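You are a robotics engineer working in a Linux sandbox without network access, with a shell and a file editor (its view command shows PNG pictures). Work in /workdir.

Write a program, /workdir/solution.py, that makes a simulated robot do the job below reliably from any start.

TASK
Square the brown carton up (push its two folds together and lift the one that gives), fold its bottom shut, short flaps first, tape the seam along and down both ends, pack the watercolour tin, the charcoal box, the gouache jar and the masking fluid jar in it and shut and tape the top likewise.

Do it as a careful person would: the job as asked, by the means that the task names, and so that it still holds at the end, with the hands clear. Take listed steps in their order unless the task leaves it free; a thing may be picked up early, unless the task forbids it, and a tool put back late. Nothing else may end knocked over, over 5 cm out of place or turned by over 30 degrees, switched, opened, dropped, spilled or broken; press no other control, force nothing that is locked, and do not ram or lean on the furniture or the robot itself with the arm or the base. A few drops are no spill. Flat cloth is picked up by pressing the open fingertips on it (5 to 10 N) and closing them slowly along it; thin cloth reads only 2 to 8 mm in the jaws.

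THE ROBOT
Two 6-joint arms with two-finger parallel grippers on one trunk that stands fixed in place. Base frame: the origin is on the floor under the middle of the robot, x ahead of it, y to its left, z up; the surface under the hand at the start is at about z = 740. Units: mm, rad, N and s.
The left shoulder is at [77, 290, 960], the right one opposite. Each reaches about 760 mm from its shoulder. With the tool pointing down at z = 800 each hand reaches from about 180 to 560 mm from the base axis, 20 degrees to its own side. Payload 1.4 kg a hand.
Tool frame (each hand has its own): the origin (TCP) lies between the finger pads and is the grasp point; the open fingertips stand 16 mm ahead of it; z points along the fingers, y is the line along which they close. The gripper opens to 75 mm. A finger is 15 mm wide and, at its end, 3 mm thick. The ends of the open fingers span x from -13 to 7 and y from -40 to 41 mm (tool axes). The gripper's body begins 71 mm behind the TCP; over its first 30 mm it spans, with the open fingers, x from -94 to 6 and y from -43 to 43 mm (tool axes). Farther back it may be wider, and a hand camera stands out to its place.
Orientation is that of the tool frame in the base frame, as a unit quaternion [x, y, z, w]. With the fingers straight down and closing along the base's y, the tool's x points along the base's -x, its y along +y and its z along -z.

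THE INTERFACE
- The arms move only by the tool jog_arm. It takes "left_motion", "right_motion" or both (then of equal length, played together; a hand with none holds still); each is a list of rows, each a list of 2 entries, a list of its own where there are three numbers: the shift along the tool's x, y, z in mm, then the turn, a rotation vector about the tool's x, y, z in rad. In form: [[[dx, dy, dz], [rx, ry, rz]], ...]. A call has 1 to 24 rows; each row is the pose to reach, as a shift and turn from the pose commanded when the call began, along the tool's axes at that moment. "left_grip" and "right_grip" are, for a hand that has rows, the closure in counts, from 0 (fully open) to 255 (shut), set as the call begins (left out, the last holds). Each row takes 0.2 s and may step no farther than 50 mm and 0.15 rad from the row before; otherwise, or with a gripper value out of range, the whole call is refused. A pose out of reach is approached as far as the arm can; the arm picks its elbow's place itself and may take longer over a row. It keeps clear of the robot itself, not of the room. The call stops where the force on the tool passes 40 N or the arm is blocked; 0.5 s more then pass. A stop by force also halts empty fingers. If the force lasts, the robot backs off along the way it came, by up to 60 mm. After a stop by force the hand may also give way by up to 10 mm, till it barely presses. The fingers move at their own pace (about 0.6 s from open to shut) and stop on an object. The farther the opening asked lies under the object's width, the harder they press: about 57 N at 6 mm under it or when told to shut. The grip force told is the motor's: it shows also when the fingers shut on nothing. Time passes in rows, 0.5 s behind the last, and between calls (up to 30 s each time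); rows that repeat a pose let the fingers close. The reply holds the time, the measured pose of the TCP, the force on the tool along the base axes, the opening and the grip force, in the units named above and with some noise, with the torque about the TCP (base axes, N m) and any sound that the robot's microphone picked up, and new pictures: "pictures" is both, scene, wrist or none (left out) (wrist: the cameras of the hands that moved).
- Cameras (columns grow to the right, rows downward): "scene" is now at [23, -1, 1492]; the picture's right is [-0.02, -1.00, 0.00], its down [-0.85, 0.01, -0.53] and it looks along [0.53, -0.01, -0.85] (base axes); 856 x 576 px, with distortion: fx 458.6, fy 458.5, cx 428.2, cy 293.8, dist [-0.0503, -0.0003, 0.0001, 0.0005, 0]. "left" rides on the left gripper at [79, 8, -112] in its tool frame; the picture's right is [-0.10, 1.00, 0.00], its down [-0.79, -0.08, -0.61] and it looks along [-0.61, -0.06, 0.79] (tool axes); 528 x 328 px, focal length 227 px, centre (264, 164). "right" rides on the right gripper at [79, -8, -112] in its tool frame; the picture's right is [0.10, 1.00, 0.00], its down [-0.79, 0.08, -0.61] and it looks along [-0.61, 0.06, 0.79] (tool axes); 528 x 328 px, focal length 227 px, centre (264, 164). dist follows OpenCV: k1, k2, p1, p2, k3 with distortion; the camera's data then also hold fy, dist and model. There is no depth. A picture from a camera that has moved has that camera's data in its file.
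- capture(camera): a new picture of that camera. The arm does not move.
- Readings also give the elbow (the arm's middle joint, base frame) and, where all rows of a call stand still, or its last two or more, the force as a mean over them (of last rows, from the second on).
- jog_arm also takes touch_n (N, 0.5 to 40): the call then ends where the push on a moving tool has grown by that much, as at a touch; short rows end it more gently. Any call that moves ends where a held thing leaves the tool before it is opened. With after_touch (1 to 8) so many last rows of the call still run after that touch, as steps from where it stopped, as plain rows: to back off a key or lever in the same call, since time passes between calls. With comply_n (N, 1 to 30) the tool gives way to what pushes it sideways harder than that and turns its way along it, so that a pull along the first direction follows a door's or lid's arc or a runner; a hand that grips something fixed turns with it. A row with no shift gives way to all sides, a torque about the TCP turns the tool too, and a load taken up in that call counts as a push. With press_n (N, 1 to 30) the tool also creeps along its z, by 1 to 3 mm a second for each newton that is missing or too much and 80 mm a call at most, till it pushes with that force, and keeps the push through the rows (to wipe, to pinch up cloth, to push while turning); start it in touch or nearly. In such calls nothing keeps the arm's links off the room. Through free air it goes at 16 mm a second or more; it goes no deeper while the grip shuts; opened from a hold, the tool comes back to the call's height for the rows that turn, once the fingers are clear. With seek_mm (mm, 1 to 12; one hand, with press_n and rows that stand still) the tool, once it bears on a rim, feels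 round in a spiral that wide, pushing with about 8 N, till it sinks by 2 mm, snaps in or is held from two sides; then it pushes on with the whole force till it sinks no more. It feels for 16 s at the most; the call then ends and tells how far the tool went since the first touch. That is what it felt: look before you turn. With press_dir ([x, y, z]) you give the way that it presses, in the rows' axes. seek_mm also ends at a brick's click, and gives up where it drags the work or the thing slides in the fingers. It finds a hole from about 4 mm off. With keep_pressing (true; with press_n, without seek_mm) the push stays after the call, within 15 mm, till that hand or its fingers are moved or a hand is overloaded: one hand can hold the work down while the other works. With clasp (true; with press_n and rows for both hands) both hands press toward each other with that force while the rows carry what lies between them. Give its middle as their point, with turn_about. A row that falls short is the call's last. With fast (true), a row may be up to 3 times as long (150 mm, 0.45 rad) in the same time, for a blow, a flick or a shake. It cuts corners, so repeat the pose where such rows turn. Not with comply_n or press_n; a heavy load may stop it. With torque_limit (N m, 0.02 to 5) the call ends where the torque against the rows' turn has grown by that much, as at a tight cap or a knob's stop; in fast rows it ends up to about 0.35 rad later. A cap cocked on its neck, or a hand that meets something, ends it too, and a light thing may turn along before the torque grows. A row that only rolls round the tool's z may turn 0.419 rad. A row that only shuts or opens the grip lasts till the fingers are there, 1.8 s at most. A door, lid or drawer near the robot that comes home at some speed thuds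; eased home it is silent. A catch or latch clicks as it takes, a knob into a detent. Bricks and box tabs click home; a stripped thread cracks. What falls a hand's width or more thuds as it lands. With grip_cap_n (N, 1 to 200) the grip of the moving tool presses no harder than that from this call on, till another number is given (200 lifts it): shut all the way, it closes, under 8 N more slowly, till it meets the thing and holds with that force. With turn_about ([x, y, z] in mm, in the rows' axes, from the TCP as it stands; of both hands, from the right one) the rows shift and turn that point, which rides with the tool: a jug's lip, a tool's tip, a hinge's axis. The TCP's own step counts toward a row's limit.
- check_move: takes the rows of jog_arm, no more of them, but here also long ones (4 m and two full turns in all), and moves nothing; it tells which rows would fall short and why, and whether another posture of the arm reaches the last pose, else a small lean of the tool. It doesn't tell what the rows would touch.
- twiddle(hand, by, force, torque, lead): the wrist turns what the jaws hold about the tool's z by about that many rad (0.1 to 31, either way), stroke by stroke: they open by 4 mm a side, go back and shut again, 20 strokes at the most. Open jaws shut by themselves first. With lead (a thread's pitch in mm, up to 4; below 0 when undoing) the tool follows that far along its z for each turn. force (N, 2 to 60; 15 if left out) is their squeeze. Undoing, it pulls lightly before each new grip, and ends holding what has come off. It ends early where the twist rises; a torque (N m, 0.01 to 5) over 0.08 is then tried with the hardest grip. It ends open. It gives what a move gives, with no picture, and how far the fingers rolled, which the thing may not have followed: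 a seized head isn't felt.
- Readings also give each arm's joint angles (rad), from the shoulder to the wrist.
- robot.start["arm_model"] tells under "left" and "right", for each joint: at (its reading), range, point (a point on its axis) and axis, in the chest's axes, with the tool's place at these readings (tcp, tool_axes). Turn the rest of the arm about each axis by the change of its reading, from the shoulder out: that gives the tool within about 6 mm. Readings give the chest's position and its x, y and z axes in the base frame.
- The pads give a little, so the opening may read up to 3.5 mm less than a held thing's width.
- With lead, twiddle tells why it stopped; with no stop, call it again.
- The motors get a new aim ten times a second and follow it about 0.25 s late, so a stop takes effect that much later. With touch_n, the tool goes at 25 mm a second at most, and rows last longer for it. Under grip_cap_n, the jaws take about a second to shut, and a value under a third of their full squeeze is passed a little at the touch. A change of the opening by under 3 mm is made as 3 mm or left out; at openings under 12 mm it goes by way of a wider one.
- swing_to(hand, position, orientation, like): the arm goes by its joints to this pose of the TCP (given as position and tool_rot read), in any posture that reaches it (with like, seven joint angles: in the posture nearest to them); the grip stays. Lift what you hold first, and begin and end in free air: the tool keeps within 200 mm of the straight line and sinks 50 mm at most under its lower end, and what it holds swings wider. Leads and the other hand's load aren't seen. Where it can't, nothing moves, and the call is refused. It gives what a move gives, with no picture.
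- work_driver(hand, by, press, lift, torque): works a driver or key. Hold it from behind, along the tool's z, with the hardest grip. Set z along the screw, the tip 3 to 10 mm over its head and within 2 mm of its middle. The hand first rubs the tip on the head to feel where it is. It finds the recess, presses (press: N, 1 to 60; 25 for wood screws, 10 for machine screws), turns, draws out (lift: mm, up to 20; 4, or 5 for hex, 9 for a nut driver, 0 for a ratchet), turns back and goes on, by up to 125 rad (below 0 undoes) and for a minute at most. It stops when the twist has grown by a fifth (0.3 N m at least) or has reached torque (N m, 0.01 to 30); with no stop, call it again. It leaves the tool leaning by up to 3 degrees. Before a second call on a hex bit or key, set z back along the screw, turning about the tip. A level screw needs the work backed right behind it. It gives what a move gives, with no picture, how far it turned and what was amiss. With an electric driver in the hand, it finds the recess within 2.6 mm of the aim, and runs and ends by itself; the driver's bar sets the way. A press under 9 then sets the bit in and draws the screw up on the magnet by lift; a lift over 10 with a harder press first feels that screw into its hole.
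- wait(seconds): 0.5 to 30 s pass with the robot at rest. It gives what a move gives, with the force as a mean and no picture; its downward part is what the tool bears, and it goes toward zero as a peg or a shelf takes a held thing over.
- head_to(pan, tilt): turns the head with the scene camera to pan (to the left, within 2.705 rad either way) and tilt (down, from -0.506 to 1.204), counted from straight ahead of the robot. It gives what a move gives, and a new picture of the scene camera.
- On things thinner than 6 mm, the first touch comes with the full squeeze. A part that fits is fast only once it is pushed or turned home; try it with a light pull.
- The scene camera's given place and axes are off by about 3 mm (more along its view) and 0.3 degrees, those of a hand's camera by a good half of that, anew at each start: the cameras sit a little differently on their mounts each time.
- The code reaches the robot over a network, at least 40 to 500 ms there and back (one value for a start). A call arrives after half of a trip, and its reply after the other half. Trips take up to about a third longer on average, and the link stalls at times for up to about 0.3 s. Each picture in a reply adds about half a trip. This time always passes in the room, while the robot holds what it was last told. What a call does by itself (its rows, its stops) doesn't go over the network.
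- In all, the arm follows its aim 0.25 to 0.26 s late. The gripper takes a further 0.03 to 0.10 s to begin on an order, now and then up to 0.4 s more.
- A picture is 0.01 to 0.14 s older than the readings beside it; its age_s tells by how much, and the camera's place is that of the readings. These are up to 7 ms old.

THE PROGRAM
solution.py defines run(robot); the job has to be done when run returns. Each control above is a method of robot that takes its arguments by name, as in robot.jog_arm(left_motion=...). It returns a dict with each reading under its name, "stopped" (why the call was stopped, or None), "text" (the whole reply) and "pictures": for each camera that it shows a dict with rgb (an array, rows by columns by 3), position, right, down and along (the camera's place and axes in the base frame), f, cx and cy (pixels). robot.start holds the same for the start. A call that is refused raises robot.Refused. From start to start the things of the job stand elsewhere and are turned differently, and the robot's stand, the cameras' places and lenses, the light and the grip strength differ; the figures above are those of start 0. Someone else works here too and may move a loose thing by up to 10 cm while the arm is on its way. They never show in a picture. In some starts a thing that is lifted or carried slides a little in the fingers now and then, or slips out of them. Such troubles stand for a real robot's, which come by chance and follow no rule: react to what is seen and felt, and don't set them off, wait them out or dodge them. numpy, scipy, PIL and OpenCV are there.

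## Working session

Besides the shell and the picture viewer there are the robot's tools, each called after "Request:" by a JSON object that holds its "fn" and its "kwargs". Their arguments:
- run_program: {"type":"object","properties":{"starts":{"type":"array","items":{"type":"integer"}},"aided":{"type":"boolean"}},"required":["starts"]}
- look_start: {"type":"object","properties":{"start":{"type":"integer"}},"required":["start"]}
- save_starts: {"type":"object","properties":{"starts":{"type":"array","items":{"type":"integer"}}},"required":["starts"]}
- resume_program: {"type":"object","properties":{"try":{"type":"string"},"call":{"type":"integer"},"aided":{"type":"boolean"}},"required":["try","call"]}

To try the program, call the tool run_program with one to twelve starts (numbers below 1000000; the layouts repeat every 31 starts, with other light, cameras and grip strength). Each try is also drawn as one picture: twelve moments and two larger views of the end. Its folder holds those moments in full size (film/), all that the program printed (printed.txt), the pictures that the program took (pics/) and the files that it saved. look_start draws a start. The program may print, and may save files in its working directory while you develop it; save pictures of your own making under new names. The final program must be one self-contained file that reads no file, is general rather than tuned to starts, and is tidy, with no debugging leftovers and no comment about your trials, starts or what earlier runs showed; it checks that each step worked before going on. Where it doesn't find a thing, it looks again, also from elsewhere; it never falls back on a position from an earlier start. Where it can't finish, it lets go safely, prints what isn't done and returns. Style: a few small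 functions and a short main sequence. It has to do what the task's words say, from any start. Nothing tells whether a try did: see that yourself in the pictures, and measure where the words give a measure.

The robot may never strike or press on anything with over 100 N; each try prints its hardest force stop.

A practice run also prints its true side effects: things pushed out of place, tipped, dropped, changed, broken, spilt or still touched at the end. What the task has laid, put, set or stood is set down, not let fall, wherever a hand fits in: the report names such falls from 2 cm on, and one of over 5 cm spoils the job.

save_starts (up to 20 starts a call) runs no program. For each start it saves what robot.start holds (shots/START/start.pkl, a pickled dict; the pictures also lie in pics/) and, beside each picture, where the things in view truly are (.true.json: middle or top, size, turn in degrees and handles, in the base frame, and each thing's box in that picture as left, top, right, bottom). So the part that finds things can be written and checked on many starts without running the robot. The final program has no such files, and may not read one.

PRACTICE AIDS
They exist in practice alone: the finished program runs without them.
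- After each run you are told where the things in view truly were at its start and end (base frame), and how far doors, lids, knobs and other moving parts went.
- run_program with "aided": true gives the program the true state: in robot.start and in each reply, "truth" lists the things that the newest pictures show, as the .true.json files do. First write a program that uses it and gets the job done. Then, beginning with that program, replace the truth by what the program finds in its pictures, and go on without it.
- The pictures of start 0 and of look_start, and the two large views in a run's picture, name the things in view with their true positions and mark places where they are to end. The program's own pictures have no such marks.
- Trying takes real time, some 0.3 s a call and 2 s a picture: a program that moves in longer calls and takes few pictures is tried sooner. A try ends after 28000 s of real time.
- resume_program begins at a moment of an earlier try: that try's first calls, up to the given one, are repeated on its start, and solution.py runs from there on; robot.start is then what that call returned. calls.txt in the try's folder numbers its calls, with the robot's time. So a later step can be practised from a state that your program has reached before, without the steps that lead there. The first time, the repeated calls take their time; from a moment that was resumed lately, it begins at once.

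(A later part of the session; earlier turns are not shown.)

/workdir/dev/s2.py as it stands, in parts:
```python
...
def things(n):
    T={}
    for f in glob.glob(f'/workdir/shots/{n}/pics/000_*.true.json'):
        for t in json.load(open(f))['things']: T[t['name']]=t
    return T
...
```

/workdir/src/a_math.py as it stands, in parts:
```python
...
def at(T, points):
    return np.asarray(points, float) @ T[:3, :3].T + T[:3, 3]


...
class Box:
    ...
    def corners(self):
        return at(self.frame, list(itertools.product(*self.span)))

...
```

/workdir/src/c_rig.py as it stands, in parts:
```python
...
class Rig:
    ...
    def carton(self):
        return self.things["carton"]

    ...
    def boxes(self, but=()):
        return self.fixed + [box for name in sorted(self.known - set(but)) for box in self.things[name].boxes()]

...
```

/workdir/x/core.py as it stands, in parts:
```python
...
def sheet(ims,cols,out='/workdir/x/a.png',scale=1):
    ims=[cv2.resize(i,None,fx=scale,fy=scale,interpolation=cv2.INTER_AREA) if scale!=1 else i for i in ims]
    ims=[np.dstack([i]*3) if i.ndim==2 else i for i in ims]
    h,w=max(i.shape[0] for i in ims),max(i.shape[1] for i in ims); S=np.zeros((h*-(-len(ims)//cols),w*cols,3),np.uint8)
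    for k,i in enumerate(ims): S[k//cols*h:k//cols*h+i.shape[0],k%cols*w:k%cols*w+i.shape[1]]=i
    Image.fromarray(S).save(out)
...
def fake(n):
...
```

```bash
cd /workdir; ls dev x; cat dev/g0.py; cat dev/e6.py dev/e5.py
```

```text
dev:
a.png
b.sh
cal.py
cal2.py
col.py
dry.py
e1.py
e10.py
e11.py
e12.py
e13.py
e14.py
e15.py
e16.py
e17.py
e18.py
e19.py
e2.py
e20.py
e21.py
e22.py
e23.py
e24.py
e25.py
e26.py
e27.py
e28.py
e29.py
e3.py
e30.py
e31.py
e32.py
e33.py
e34.py
e35.py
e36.py
e4.py
e5.py
e6.py
e7.py
e8.py
e9.py
g0.py
geo.py
k0.py
lib0.py
lib1.py
ov.py
s1.py
s10.py
s11.py
s12.py
s13.py
s14.py
s15.py
s2.py
s3.py
s4.py
s5.py
s6.py
s7.py
s8.py
s9.py
sheet.py
t1.py
t2.py
t3.py
t4.py
tab.py
ut.py
x.py

x:
a.png
cal.pkl
core.py
dry.py
lay.pkl
lay.py
t1.py
v1.py
v2.py
v3.py
x1.py

ROL=np.array([141.5,-50.5,0])
def hold_at(gam,flip,gx):
    g=D(gam)
    return pose([gx,-17,-4],axes([np.sin(g),0,-np.cos(g)],x=[1 if flip else -1,0,0]))
def gunpose(p,t,th):
    n=-UP; th=D(th)
    gx=np.cos(th)*n+np.sin(th)*t; gy=np.sin(th)*n-np.cos(th)*t
    R=np.column_stack([gx,gy,np.cross(gx,gy)])
    return pose(p-R@ROL,R)
def up(T,d): return pose([0,0,d])@T
def gun(g):
    t=g.things['red tape gun']; print('   gun',t); return pose(t['centre'],Rz(D(t['yaw'])))
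def look(p,eye,side):
    z=unit(np.array(p,float)-eye); x=unit(np.cross(z,UP))
    Ts=[pose(eye,np.column_stack([x,np.cross(z,x),z])@Rz(D(r)))@inv(CAM[side]) for r in (180,135,225,90,270)]
    return next((T for T in Ts if slack(SIDE[side],T)>.15),Ts[0])
X,Y=np.eye(3)[:2]
def claspers(C,d,gap=0,toe=23,off=(0,0)):
    # C: frame with y along the carton's long axis; d: pitch of the hands
    out={}
    for h,side in SIDE.items():
        dv=np.array([np.cos(D(d)),0,-np.sin(D(d))]); e=np.cross(dv,Y)
        R=axes(-side*np.cos(D(toe))*Y+np.sin(D(toe))*dv,x=-dv)
        out[h]=C@pose(off[0]*dv+off[1]*e+side*(101+gap)*Y-R@[7,0,16],R)
    return out
def squeeze(g,F,C):
    for h,side in SIDE.items(): g.arm[h].push=(-side*F*C[:3,1],np.array([7,0,16.]))
def parts(g):
    T=g.truth()
    print('    ',' '.join(''.join(w[0] if w != 'bottom' else '_' for w in k.split())+':%d'%t['now']+('(%d,%d,%d)'%tuple(t['centre']) if 'wall' in k else '') for k, t in sorted(T.items()) if 'now' in t), 'front',[T.get('brown carton',{}).get(k) for k in ('centre','yaw','tilt')])

def cl(C,a,gap=0,off=(0,20),d0=(20,27),toe=25):
    out={}
    for (h,side),d in zip(SIDE.items(),d0):
        dv=np.array([np.cos(D(d)),0,-np.sin(D(d))])
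        R=axes(-side*np.cos(D(toe))*Y+np.sin(D(toe))*dv,x=-dv)
        out[h]=C@pose(R=Ry(D(a)))@pose([off[0],side*(102+gap),off[1]]-R@[7,0,16],R)
    return out

def flaps(g):
    T=g.truth()
    print('    ',' '.join(''.join(w[0] if w != 'bottom' else '_' for w in k.split())+':%d'%t['now'] for k, t in sorted(T.items()) if 'now' in t and (abs(t['now'])>3 or 'bottom' in k) and k not in ('back wall','right wall')), [T.get('inside',{}).get(k) for k in ('top','yaw')],T.get('brown carton',{}).get('tilt'),[g.r[k] for k in g.r if 'sound' in k or 'hear' in k])
def lean(fw,lf,x=None,y=None):
    z=unit([np.tan(D(fw)),np.tan(D(lf)),-1])
    return axes(z,y=y) if y is not None else axes(z,x=-X if x is None else x)
def aimz(az,pit,x):
    return axes([np.cos(D(pit))*np.cos(D(az)),np.cos(D(pit))*np.sin(D(az)),-np.sin(D(pit))],x=x)
def fetch(g):
    g.things.setdefault('red tape gun',dict(centre=[504,-489,769],yaw=9))
    G=gun(g); H=hold_at(0,0,-72)
    g.move(right=[pose([380,-400,950],DOWN),up(G@H,100)],step=45,turn=.14,right_grip=0)
    g.move(right=up(G@H,40),settle=1); g.move(right=G@H,settle=1,step=15)
    g.grip('right',0)
    g.arm['right'].load=(3*UP,at(inv(H),[20,0,0]))
    G2=pose([450,-420,769],Rz(D(70)))
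    g.move(right=[up(G@H,40),up(G2@H,40),up(G2@H,3)],step=15)
    g.arm['right'].load=None
    g.move(right=G2@H,step=15); g.grip('right',75)
    g.things['red tape gun']=dict(centre=[450,-420,769],yaw=70); g.move(right=up(G2@H,70),pictures='both'); G=gun(g)
    H=hold_at(15,1,-48)
    mid=pose([400,-480,880],Rz(D(-20))@DOWN)
    g.move(right=[mid,up(G@H,70)],step=45,turn=.14)
    g.move(right=up(G@H,40),settle=1); g.move(right=G@H,settle=1,step=15)
    g.grip('right',0,pictures='both'); G=gun(g)
    g.mem['H']=H=inv(G)@g.pose('right'); print(H)
    g.arm['right'].load=(3*UP,at(inv(H),[20,0,0]))
    g.move(right=up(G@H,150),pictures='scene',hold=3); g.show('lift',['right']); gun(g)
class Tape:
    def __init__(s,g,K): s.g,s.K,s.H,s.t=g,K,g.mem['H'],K[:3,1]
    def P(s,y,z,th,x=0): return gunpose(at(s.K,[x,y,z]),s.t,th)@s.H
    def st(s,tag):
        g=s.g; G=inv(s.K)@g.pose('right')@inv(s.H); print(tag,g.n,'roller',at(G,ROL).round(),'th %d'%np.degrees(np.arctan2(G[1,0],-G[2,0])),'F',g.r['right_contact_force'],'FL',g.r['left_contact_force'],end=''); flaps(g)
    def push(s,y,z): s.g.arm['right'].push=(y*s.t+z*UP,at(inv(s.H),ROL))
def park(g):
    H=g.mem['H']; G2=pose([450,-420,769],Rz(D(70)))
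    g.move(right=[up(G2@H,150),up(G2@H,20)],step=35,turn=.12); g.move(right=up(G2@H,2),step=8)
    g.arm['right'].load=None; g.arm['right'].push=None
    g.move(right=G2@H,step=15); g.grip('right',75)
    g.move(right=g.goal('right')@pose([0,0,-80]),pictures='both'); gun(g)
def pivots(K,r,gap=0,toe=25,d=50,z=0):
    out={}
    dv=np.array([np.cos(D(d)),0,-np.sin(D(d))])
    for h,side in SIDE.items():
        R=axes(-side*np.cos(D(toe))*Y+np.sin(D(toe))*dv,x=-np.cross(dv,Y))@Rz(D(-side*r))
        out[h]=K@pose([0,side*(103+gap),z]-R@[-3,0,16],R)
    return out
def hook(K,gap=0,toe=30,d=90,z=0,r=0,w=75):
    out={}
    dv=np.array([np.cos(D(d)),0,-np.sin(D(d))])
    for h,side in SIDE.items():
        R=axes(-side*np.cos(D(toe))*Y+np.sin(D(toe))*dv,x=-np.cross(dv,Y))@Rz(D(-side*r))
        out[h]=K@pose([0,side*(103+gap),z]-R@[-3,np.sign(R[:,1]@dv)*w/2,16],R)
    return out
def tips(K,gap=0,toe=50,d=80,w=12):
    out={}
    dv=np.array([np.cos(D(d)),0,-np.sin(D(d))])
    for h,side in SIDE.items():
        R=axes(-side*np.cos(D(toe))*Y+np.sin(D(toe))*dv,x=-np.cross(dv,Y))
        out[h]=K@pose([0,side*(103+gap),0]-R@[-1,-np.sign(R[:,1]@dv)*(w/2+3),14],R)
    return out
def clasp(g,K,F):
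    for h,sd in SIDE.items(): g.arm[h].push=(-sd*F*K[:3,1],np.array([0,0,14.]))
def cst(g,t):
    T=g.truth(); print(t,g.n,[g.pose(h)[:3,3].round().tolist() for h in SIDE],[T.get(k,{}).get('centre') for k in ('left wall','right wall','brown carton')],T.get('brown carton',{}).get('tilt'),g.r.get('heard'))
def stroke(g,A,B,xs,zs,pz,d0=30,d1=105,F=10,toe=48):
    # A,B: frames on the table under the walls' centre before/after; xs,zs: outline about that point; pz: pivot height
    cor=np.array([[x,0,z-pz] for x in xs for z in zs]); zc=g.mem['zc']
    def P(s,a,gap=0,lift=0):
        K=blend(A,B@pose([pz-zc,0,0]),s); h=-(cor@Ry(D(a)).T)[:,2].min()
        return tips(K@pose([0,0,h+lift]),gap,toe,d0+(d1-d0)*a/90),K
    g.travel(**P(0,0,45,70)[0],left_grip=214,right_grip=214); g.move(**P(0,0,12)[0],settle=1); g.move(**P(0,0,-1)[0],step=4)
    clasp(g,A,F); g.move(**P(0,0)[0],hold=2,pictures='scene'); cst(g,'clasp')
    for a in (0,15,30,45,60,75,90):
        T,K=P(a/90,a,0,14+a/6); clasp(g,K,F); g.move(**T,step=12,pictures='scene' if a%30==0 else None); cst(g,a)
    g.move(**P(1,90,0,-3)[0],step=8,pictures='scene'); cst(g,'down')
    clasp(g,B,0); g.move(**P(1,90,25)[0],pictures='scene'); cst(g,'off'); g.move(**P(1,90,45,70)[0])
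def carry(g,A,B,z,d=48):
    A,B=up(A,z),up(B,z); P=lambda K,gap=0,lift=0: tips(up(K,lift),gap,48,d)
    g.travel(**P(A,45,70),left_grip=214,right_grip=214); g.move(**P(A,12),settle=1); g.move(**P(A,-1),step=4)
    clasp(g,A,9); g.move(**P(A),hold=2); g.move(**P(A,0,15),step=8)
    for s in (.25,.5,.75,1): K=blend(A,B,s); clasp(g,K,9); g.move(**P(K,0,15),step=15)
    g.move(**P(B,0,-2),step=8); clasp(g,B,0); g.move(**P(B,25)); g.move(**P(B,45,70),pictures='scene'); flaps(g)
def unpark(g,G):
    H=hold_at(15,1,-48)
    g.travel(right=up(G@H,90),right_grip=0); g.move(right=up(G@H,40),settle=1); g.move(right=G@H,settle=1,step=15)
    g.grip('right',0,pictures='both'); G=gun(g)
    g.mem['H']=H=inv(G)@g.pose('right')
    g.arm['right'].load=(3*UP,at(inv(H),[20,0,0]))
    g.move(right=up(G@H,150))
def where(g,z):
    t=g.things['inside']; return pose([*t['top'][:2],z],Rz(D((t['yaw']+180)%180-90)))
def slide(g,A,B,z,sa=((48,45),(52,40)),sb=((48,45),(58,28)),F=7,lift=4):
    A,B=up(A,z),up(B,z); sa,sb=np.array(sa),np.array(sb)
    def P(s,gap=0,l=0): return {h:tips(up(blend(A,B,s),l),gap,*(sa+(sb-sa)*s)[i])[h] for i,h in enumerate(SIDE)}
    g.travel(**P(0,45,70),left_grip=214,right_grip=214); g.move(**P(0,12),settle=1); g.move(**P(0,-1),step=4)
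    clasp(g,A,F); g.move(**P(0),hold=2)
    for s in np.linspace(0,1,7)[1:]: clasp(g,blend(A,B,s),F); g.move(**P(s,0,lift),step=15)
    g.move(**P(1,0,-1),step=8); clasp(g,B,0); g.move(**P(1,22),pictures='scene'); flaps(g)


def main(g):
    t = g.things['inside']
    yaw=np.radians(t['yaw']); a=-np.array([np.cos(yaw),np.sin(yaw),0]); b=np.array([-np.sin(yaw),np.cos(yaw),0])
    O=np.array([*t['top'][:2],740.])+45*b
    def tilt(al,be): return axes(a*np.tan(np.radians(al))+b*np.tan(np.radians(be))-UP,y=a)
    RR=g.goal('right')[:3,:3]; pl=at(g.goal('left'),[0,0,16])
    def push(F): 
        for h in SIDE: g.arm[h].push=(-SIDE[h]*F*a,np.array([0,0,14.]))
    B=O-100*a+3*UP
    def arc(an,r=141,o=0):
        c,s=np.cos(D(an)),np.sin(D(an)); return B+r*(-c*a+s*UP)+o*(-s*a-c*UP)
    for an,F,r,o,tl in ((14,15,141,0,16),(25,6,141,0,16),(40,3,141,0,20),(60,2,141,1,28),(80,1,138,3,35),(95,1,135,4,45),(110,1,130,4,55)):
        push(F)
        g.move(left=tip(pl,tilt(-tl,0)),right=tip(arc(an,r,o),RR),step=10,pictures='scene'); g.show(an); g.angles()
    push(0)
    g.move(right=tip(arc(70,150,20),RR),step=20,hold=3,pictures='scene'); g.angles()
    g.call('wait',seconds=5); g.call('capture',camera='scene'); g.angles()

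def main(g):
    for name,(tl,tr,zl,zr) in dict(V1=(16,16,3,4),V2=(35,0,3,4),V3=(55,55,3,8),V4=(16,40,3,9)).items():
        t = g.things['inside']
        yaw=np.radians(t['yaw']); a=-np.array([np.cos(yaw),np.sin(yaw),0]); b=np.array([-np.sin(yaw),np.cos(yaw),0])
        O=np.array([*t['top'][:2],740.])+45*b
        def tilt(al,be): return axes(a*np.tan(np.radians(al))+b*np.tan(np.radians(be))-UP,y=a)
        RL,RR=tilt(-tl,0),tilt(tr,0)
        g.move(left=tip(O+110*a+80*UP,RL),right=tip(O-252*a+80*UP,RR),left_grip=255,right_grip=255)
        g.move(left=tip(O+110*a+zl*UP,RL),right=tip(O-252*a+zr*UP,RR),step=15,settle=1)
        g.move(left=tip(O+102*a+zl*UP,RL),right=tip(O-242*a+zr*UP,RR),step=5); g.show(name)
        for F in (5,10,15,20,25,30):
            g.arm['left'].push=(-F*a,np.array([0,0,14.])); g.arm['right'].push=(F*a,np.array([0,0,14.]))
            g.move(left=g.goal('left'),right=g.goal('right'),**({'pictures':'scene'} if F%10==0 else {}))
            if F%10==0:
                g.show(F); g.angles()
                if g.things['left wall']['now']>4: return
        g.move(right=pose(10*UP)@g.goal('right'),pictures='scene',step=5); g.show('lift'); g.angles()
        if g.things['left wall']['now']>4: return
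        for F in (20,10,0):
            g.arm['left'].push=(-F*a,np.array([0,0,14.])); g.arm['right'].push=(F*a,np.array([0,0,14.]))
            g.move(left=g.goal('left'),right=g.goal('right'),hold=0)
        g.move(left=[tip(O+112*a+zl*UP,RL),tip(O+112*a+80*UP,RL)],right=[tip(O-262*a+zr*UP,RR),tip(O-262*a+80*UP,RR)],pictures='scene')
```

View /workdir/start0/pics/000_scene.png

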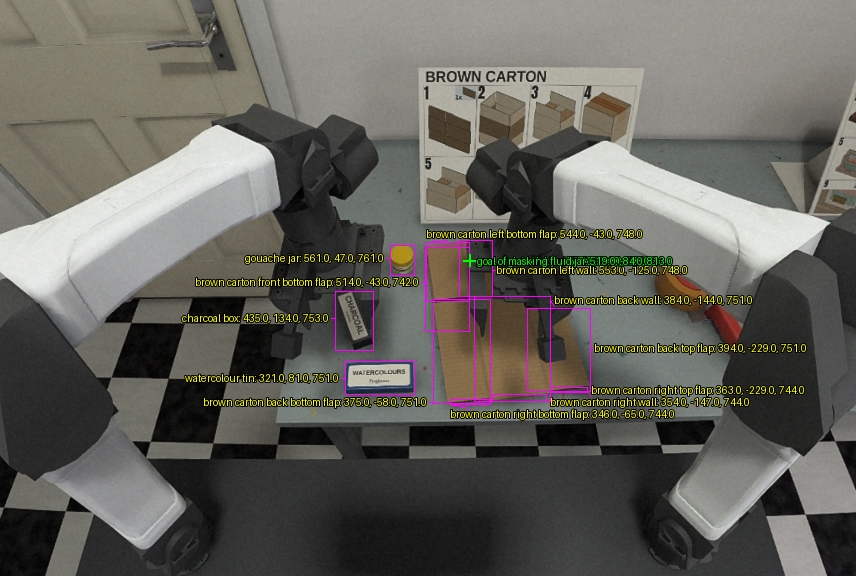

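```bash
cd /workdir/dev; for f in e14 e15 e16 e17 e18 e28 e31 e33 e36; do echo "#### $f"; cat $f.py; done
```

```text
#### e14

def flapgrip(F,a,p,phi=10,s=-45,lift=0):
    # F: frame at the edge the carton tips about (x along b when lying)
    B=F@pose(lift*UP,Ry(D(a)))
    hinge=at(B,[-172,s,144]); R=F[:3,:3]@Ry(D(p))
    return pose(hinge+R@[-62,0,0],R@axes([np.cos(D(phi)),np.sin(D(phi)),0],x=-Y))
def main(g):
    F=pose([411,-23,741],Rz(D(-7)))@pose([121,0,0])
    def st(a): g.show(a,['right']); parts(g)
    T=flapgrip(F,0,0); G=pose(T[:3,3],flapgrip(F,0,28)[:3,:3])
    pre=G@pose([0,0,-30])
    g.travel(left=pose([330,330,950],DOWN),right=up(g.goal('right'),20),right_grip=60)
    g.move(right=up(pre,90),step=40,turn=.14); g.move(right=pre,settle=1,pictures='both'); st('pre')
    g.move(right=G,step=15); g.grip('right',0,pictures='both'); st('grip')
    g.move(right=[flapgrip(F,a,28) for a in (10,20,30)],pictures='scene'); st(30)
    F2=pose([430-72,-90,741],Rz(0))
    for s in (.33,.67,1):
        g.move(right=flapgrip(blend(F,F2,s),30+38*s,28+52*s,lift=8),pictures='scene'); st(s)
    g.move(right=[flapgrip(F2,a,80) for a in (68,80,90)],pictures='scene',step=12); st(90)
    g.grip('right',30); g.move(right=g.goal('right')@pose([0,0,-40],Rx(D(0))),pictures='scene'); st('off')
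#### e15

def main(g):
    K=pose([417,-86,908])
    def P(an,r=55,o=6,tl=25):
        c,s=np.cos(D(an)),np.sin(D(an))
        return {h:K@tip(np.array([-5,sd*(101-r*s+o*c),r*c+o*s]),lean(15,-sd*tl)) for h,sd in SIDE.items()}
    g.move(right=up(g.goal('right'),15),right_grip=255)
    a=P(0,55,25,35)
    g.move(left=pose([-40,60,25])@a['left'],right=pose([0,-30,35])@a['right'],left_grip=255,step=40,turn=.14)
    g.move(**a,settle=1,pictures='both'); g.show('near'); flaps(g)
    for an,tl in ((15,32),(30,30),(60,25),(90,25)):
        g.move(**P(an,tl=tl),step=12,pictures='scene'); g.show(an); flaps(g)
    g.move(**P(60),step=12); g.move(**P(30),step=12,pictures='scene'); flaps(g)
    for an,tl in ((60,25),(90,25),(110,22),(125,20),(140,18)):
        g.move(**P(an,tl=tl,o=2),step=12,pictures='scene'); g.show(an); flaps(g)
    g.move(**P(90),step=12); g.move(**P(40,70,20,30),step=20,pictures='scene'); flaps(g)
#### e16

def main(g):
    K=pose([419,-88,908])
    def S(i,z,tl=18): return {h:K@tip(np.array([-5,sd*(101-i),z]),lean(15,-sd*tl)) for h,sd in SIDE.items()}
    def push(F):
        for h in SIDE: g.arm[h].push=(-F*UP,np.array([0,0,14.]))
    push(4); g.move(**S(36,-45),step=10,pictures='scene'); g.show('deep'); flaps(g)
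    push(7); g.move(**S(33,-50),step=10,pictures='scene'); g.show('deep'); flaps(g)
    g.call('wait',seconds=5); g.call('capture',camera='scene'); flaps(g)
    push(0); g.move(**S(45,-10),step=15); g.move(**S(50,50,25),step=15,pictures='both'); flaps(g)
    def P(an,r=55,o=6):
        c,s=np.cos(D(an)),np.sin(D(an))
        return {h:K@tip(np.array([-sd*(71-r*s+o*c),0,4+r*c+o*s]),lean(15,-sd*40,x=sd*Y)) for h,sd in SIDE.items()}
    a=P(0,55,22)
    g.move(**{h:T for h,T in S(30,95,35).items()},step=30)
    g.move(**{h:pose([0,SIDE[h]*20,38])@T for h,T in a.items()},step=40,turn=.14)
    g.move(**a,settle=1,pictures='both'); g.show('near'); flaps(g)
    for an in (15,30,45,60,75,90,100):
        g.move(**P(an),step=12,pictures='scene'); g.show(an); flaps(g)
#### e17

def main(g):
    K=pose([419,-88,908])
    def P(an,r=56,o=6):
        c,s=np.cos(D(an)),np.sin(D(an))
        return {h:K@tip(np.array([-sd*(71-r*s+o*c),sd*an/12,4+r*c+o*s]),lean(20,-sd*54,x=sd*Y)) for h,sd in SIDE.items()}
    g.move(**P(0,56,22))
    F={h:np.zeros(3) for h in SIDE}
    for an,f in ((0,0),(8,4),(18,5.5),(30,6),(42,6),(55,6),(68,6),(80,6),(90,6),(92,6)):
        for h,sd in SIDE.items():
            g.arm[h].push=(f*np.array([sd*np.cos(D(an)),0,-np.sin(D(an))])+F[h],np.array([0,0,14.]))
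        g.move(**P(an),step=12,pictures='scene'); g.show(an); flaps(g)
        for h in SIDE: F[h]+=0.15*(g.goal(h)[:3,3]-g.pose(h)[:3,3])
    print(F)
#### e18

def main(g):
    K=pose([424,-92,914],Rz(D(-9)))
    for h in SIDE: g.arm[h].push=None
    g.move(**{h:pose([-sd*15,sd*10,70])@g.goal(h) for h,sd in SIDE.items()},step=12,pictures='scene'); flaps(g)
    g.move(**{h:pose([-sd*15,sd*80,20])@g.goal(h) for h,sd in SIDE.items()},pictures='scene'); flaps(g)
    fetch(g); flaps(g)
    R=K[:3,:3]@aimz(-75,45,-UP)
    def L(z,y=70): return pose(at(K,[0,y,z])-R@[7,0,16],R)
    g.move(left=L(75),left_grip=0,settle=1,pictures='both'); flaps(g)
    for z,F,w in ((45,1,75),(30,5,70),(15,8,60),(0,12,50)):
        g.arm['left'].push=(-F*UP,np.array([7,0,16.]))
        g.move(left=L(z),left_grip=int(255*(1-w/75)),step=8,pictures='scene'); g.show(z,['left']); flaps(g)
#### e28

def main(g):
    A=pose([424,-93,740],Rz(D(-7))); B=pose([380,-80,740])
    g.mem['zc']=121; stroke(g,A,B,(-73,73),(0,174),150)
    g.mem['zc']=72; stroke(g,B,pose([380,-80,740]),(-121,53),(0,144),122)
#### e31

def main(g):
    for h in SIDE: g.arm[h].push=None
    g.move(**{h:pose([-sd*15,sd*10,70])@g.goal(h) for h,sd in SIDE.items()},step=12)
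    g.move(**{h:pose([-sd*15,sd*120,0])@g.goal(h) for h,sd in SIDE.items()},pictures='scene'); flaps(g)
    g.things['inside']=dict(top=[420,-70,0],yaw=-35)
    slide(g,pose([424,-92,740],Rz(D(-9))),pose([420,-70,740],Rz(D(55))),135)
    K=where(g,914)
    g.travel(right=pose([480,-300,950],aimz(40,50,-UP)),left=pose([-20,40,70])@g.goal("left")); g.travel(left=pose([330,220,1000],DOWN),right=pose([380,-400,950],DOWN))
    fetch(g); flaps(g)
    R=K[:3,:3]@aimz(-90,45,-UP)
    def L(z,y=70): return pose(at(K,[0,y,z])-R@[7,0,16],R)
    g.travel(left=L(100),left_grip=0); g.move(left=L(75),settle=1,pictures='both'); flaps(g)
    for z,F,w in ((45,1,75),(30,5,70),(15,8,60),(0,12,50)):
        g.arm['left'].push=(-F*UP,np.array([7,0,16.]))
        g.move(left=L(z),left_grip=int(255*(1-w/75)),step=8)
    g.call('capture',camera='scene'); flaps(g); K=where(g,914); g.mem['K']=K
    T=Tape(g,K); P,st,push=T.P,T.st,T.push
    g.travel(right=[up(g.goal('right'),30),P(-170,0,10)]); g.move(right=P(-135,-45,10),settle=1,pictures='scene'); st('near')
    g.move(right=P(-116,-45,10),step=6)
    push(5,0); g.move(right=P(-115,-45,10),step=6,hold=4); st('press')
    push(5,2); g.move(right=P(-115,-20,10),step=5); st('up')
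    g.move(right=P(-115,0,10),step=5); st('up')
    push(4,-3); g.move(right=P(-111,9,5),step=5)
    push(1,-5); g.move(right=P(-100,12,0),step=5,pictures='scene'); st('corner')
    g.move(right=P(-60,12,-5),step=6); st('top')
    g.move(right=P(-15,12,-10),step=6,pictures='scene'); st('top')
    g.arm['left'].push=None; g.move(left=L(25))
    R2=K[:3,:3]@aimz(-150,45,Y); L2=lambda z,x=52,y=20: tip(at(K,[x,y,z]),R2)
    g.move(left=L2(40,60,70),left_grip=255); g.move(left=L2(15),settle=1); g.move(left=L2(0),step=6)
    g.arm['left'].push=(-12*UP,np.array([0,0,16.])); g.move(left=L2(0),hold=2,pictures='both'); g.show('held'); st('held')
    push(0,-4)
    for y,th in ((20,-20),(50,-30),(75,-42),(97,-52)):
        g.move(right=P(y,12,th),step=6,turn=.05); st(y)
    for y,z,th,fy,fz in ((108,8,-53,-1,-3),(112,0,-53,-3,-2),(112,-10,-53,-4,0),(112,-30,-53,-4,0),(112,-50,-53,-4,0),(112,-75,-53,-4,0),(112,-75,-45,-4,0),(112,-75,-35,-4,0),(112,-75,-25,-4,0),(112,-75,-15,-4,0)):
        push(fy,fz); g.move(right=P(y,z,th),step=5,turn=.05,pictures='scene' if z in (0,-50) else None); st((y,z))
        if 'snap' in g.r.get('heard',''): break
    push(0,0); g.move(right=[P(135,-70,-35),P(140,50,-25),P(-200,80,0)],step=25,pictures='scene'); st('away')
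    g.arm['left'].push=None; g.move(left=L2(60),pictures='scene'); flaps(g)
#### e33

def main(g):
    K=g.mem['K']; T=Tape(g,K); P,st,push=T.P,T.st,T.push
    def now(): return at(inv(K)@g.pose('right')@inv(T.H),ROL)
    def go(y,z,th,fy,fz,**kw):
        push(fy,fz); g.move(right=P(y,z,th),step=5,turn=.05,**kw); print((y,z),now().round(),(K[:3,:3].T@g.r['right_contact_force']).round(),g.r.get('heard'))
    for y,th in ((50,-30),(75,-45),(90,-56)): go(y,12,th,.5,-3)
    y=90
    while now()[2]>8 and y<135: y+=4; go(y,12,-56,.5,-1.5)
    go(y,-1,-56,0,0); go(112,-3,-56,-1,0); go(112,-3,-56,-4,0,hold=3)
    for z in (-10,-20,-30,-45,-60,-75): go(112,z,-56,-4,0)
    go(135,-75,-56,0,0); g.move(right=[P(140,50,-25),P(-100,80,0)],step=25,pictures='scene')
#### e36

def main(g):
    K=pose([373,-78,843],Rz(D(-1)))
    def P(an,r=55,o=4,tl=10,dz=0):
        c,s=np.cos(D(an)),np.sin(D(an))
        return {h:K@tip(np.array([-5,sd*(101+r*s-o*c),r*c+o*s+dz]),lean(15,-sd*tl)) for h,sd in SIDE.items()}
    g.travel(**P(0,55,22,10,50),left_grip=255,right_grip=255); g.move(**P(0,55,22),settle=1,pictures='scene'); flaps(g)
    for an,f in ((0,0),(15,2),(30,3),(50,4),(70,4),(90,4),(105,4)):
        for h,sd in SIDE.items(): g.arm[h].push=(f*np.array([0,sd*np.cos(D(an)),-np.sin(D(an))]),np.array([0,0,14.]))
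        g.move(**P(an),step=12,pictures='scene'); g.show(an); flaps(g)
    for h in SIDE: g.arm[h].push=None
    g.move(**P(60),step=15); g.move(**P(20,70,10),step=20); g.move(**P(20,70,10,10,40),pictures='scene'); flaps(g)
```

```bash
cd /workdir/x; cat > t2.py <<'E'
from core import *
ims=[]
for n in range(31):
    rig=fake(n); im=np.full((330,520,3),255,np.uint8)
    P=lambda p: np.int32(np.stack([(380-np.array(p)[...,1])*.45,(880-np.array(p)[...,0])*.45],-1))
    cv2.polylines(im,[P([(rig.front,-760),(rig.front,rig.left_edge),(880,rig.left_edge)])],False,(0,0,0),1)
    for k,t in rig.things.items():
        for b in t.boxes(): cv2.polylines(im,[cv2.convexHull(P(b.corners()))],True,(180,100,0) if k=='carton' else (0,0,200),1)
    cv2.circle(im,tuple(P(at(rig.carton.frame,[0,170,0]))),4,(255,0,0),-1)
    cv2.polylines(im,[P(at(rig.fixed[3].frame,[(0,-210,0),(0,210,0)]))],False,(0,150,0),2)
    for s in (1,-1): cv2.circle(im,tuple(P([60,300*s])),int(470*.45),(200,200,200),1)
    cv2.drawMarker(im,tuple(P([405,-70])),(255,0,255))
    cv2.putText(im,str(n),(5,25),0,.8,(0,0,0),2); cv2.rectangle(im,(0,0),(519,329),(0,0,0),1)
    ims.append(im)
sheet(ims,5,scale=.75)
E
rm -f a.png; python3 t2.py
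```

```text
(no output)
```

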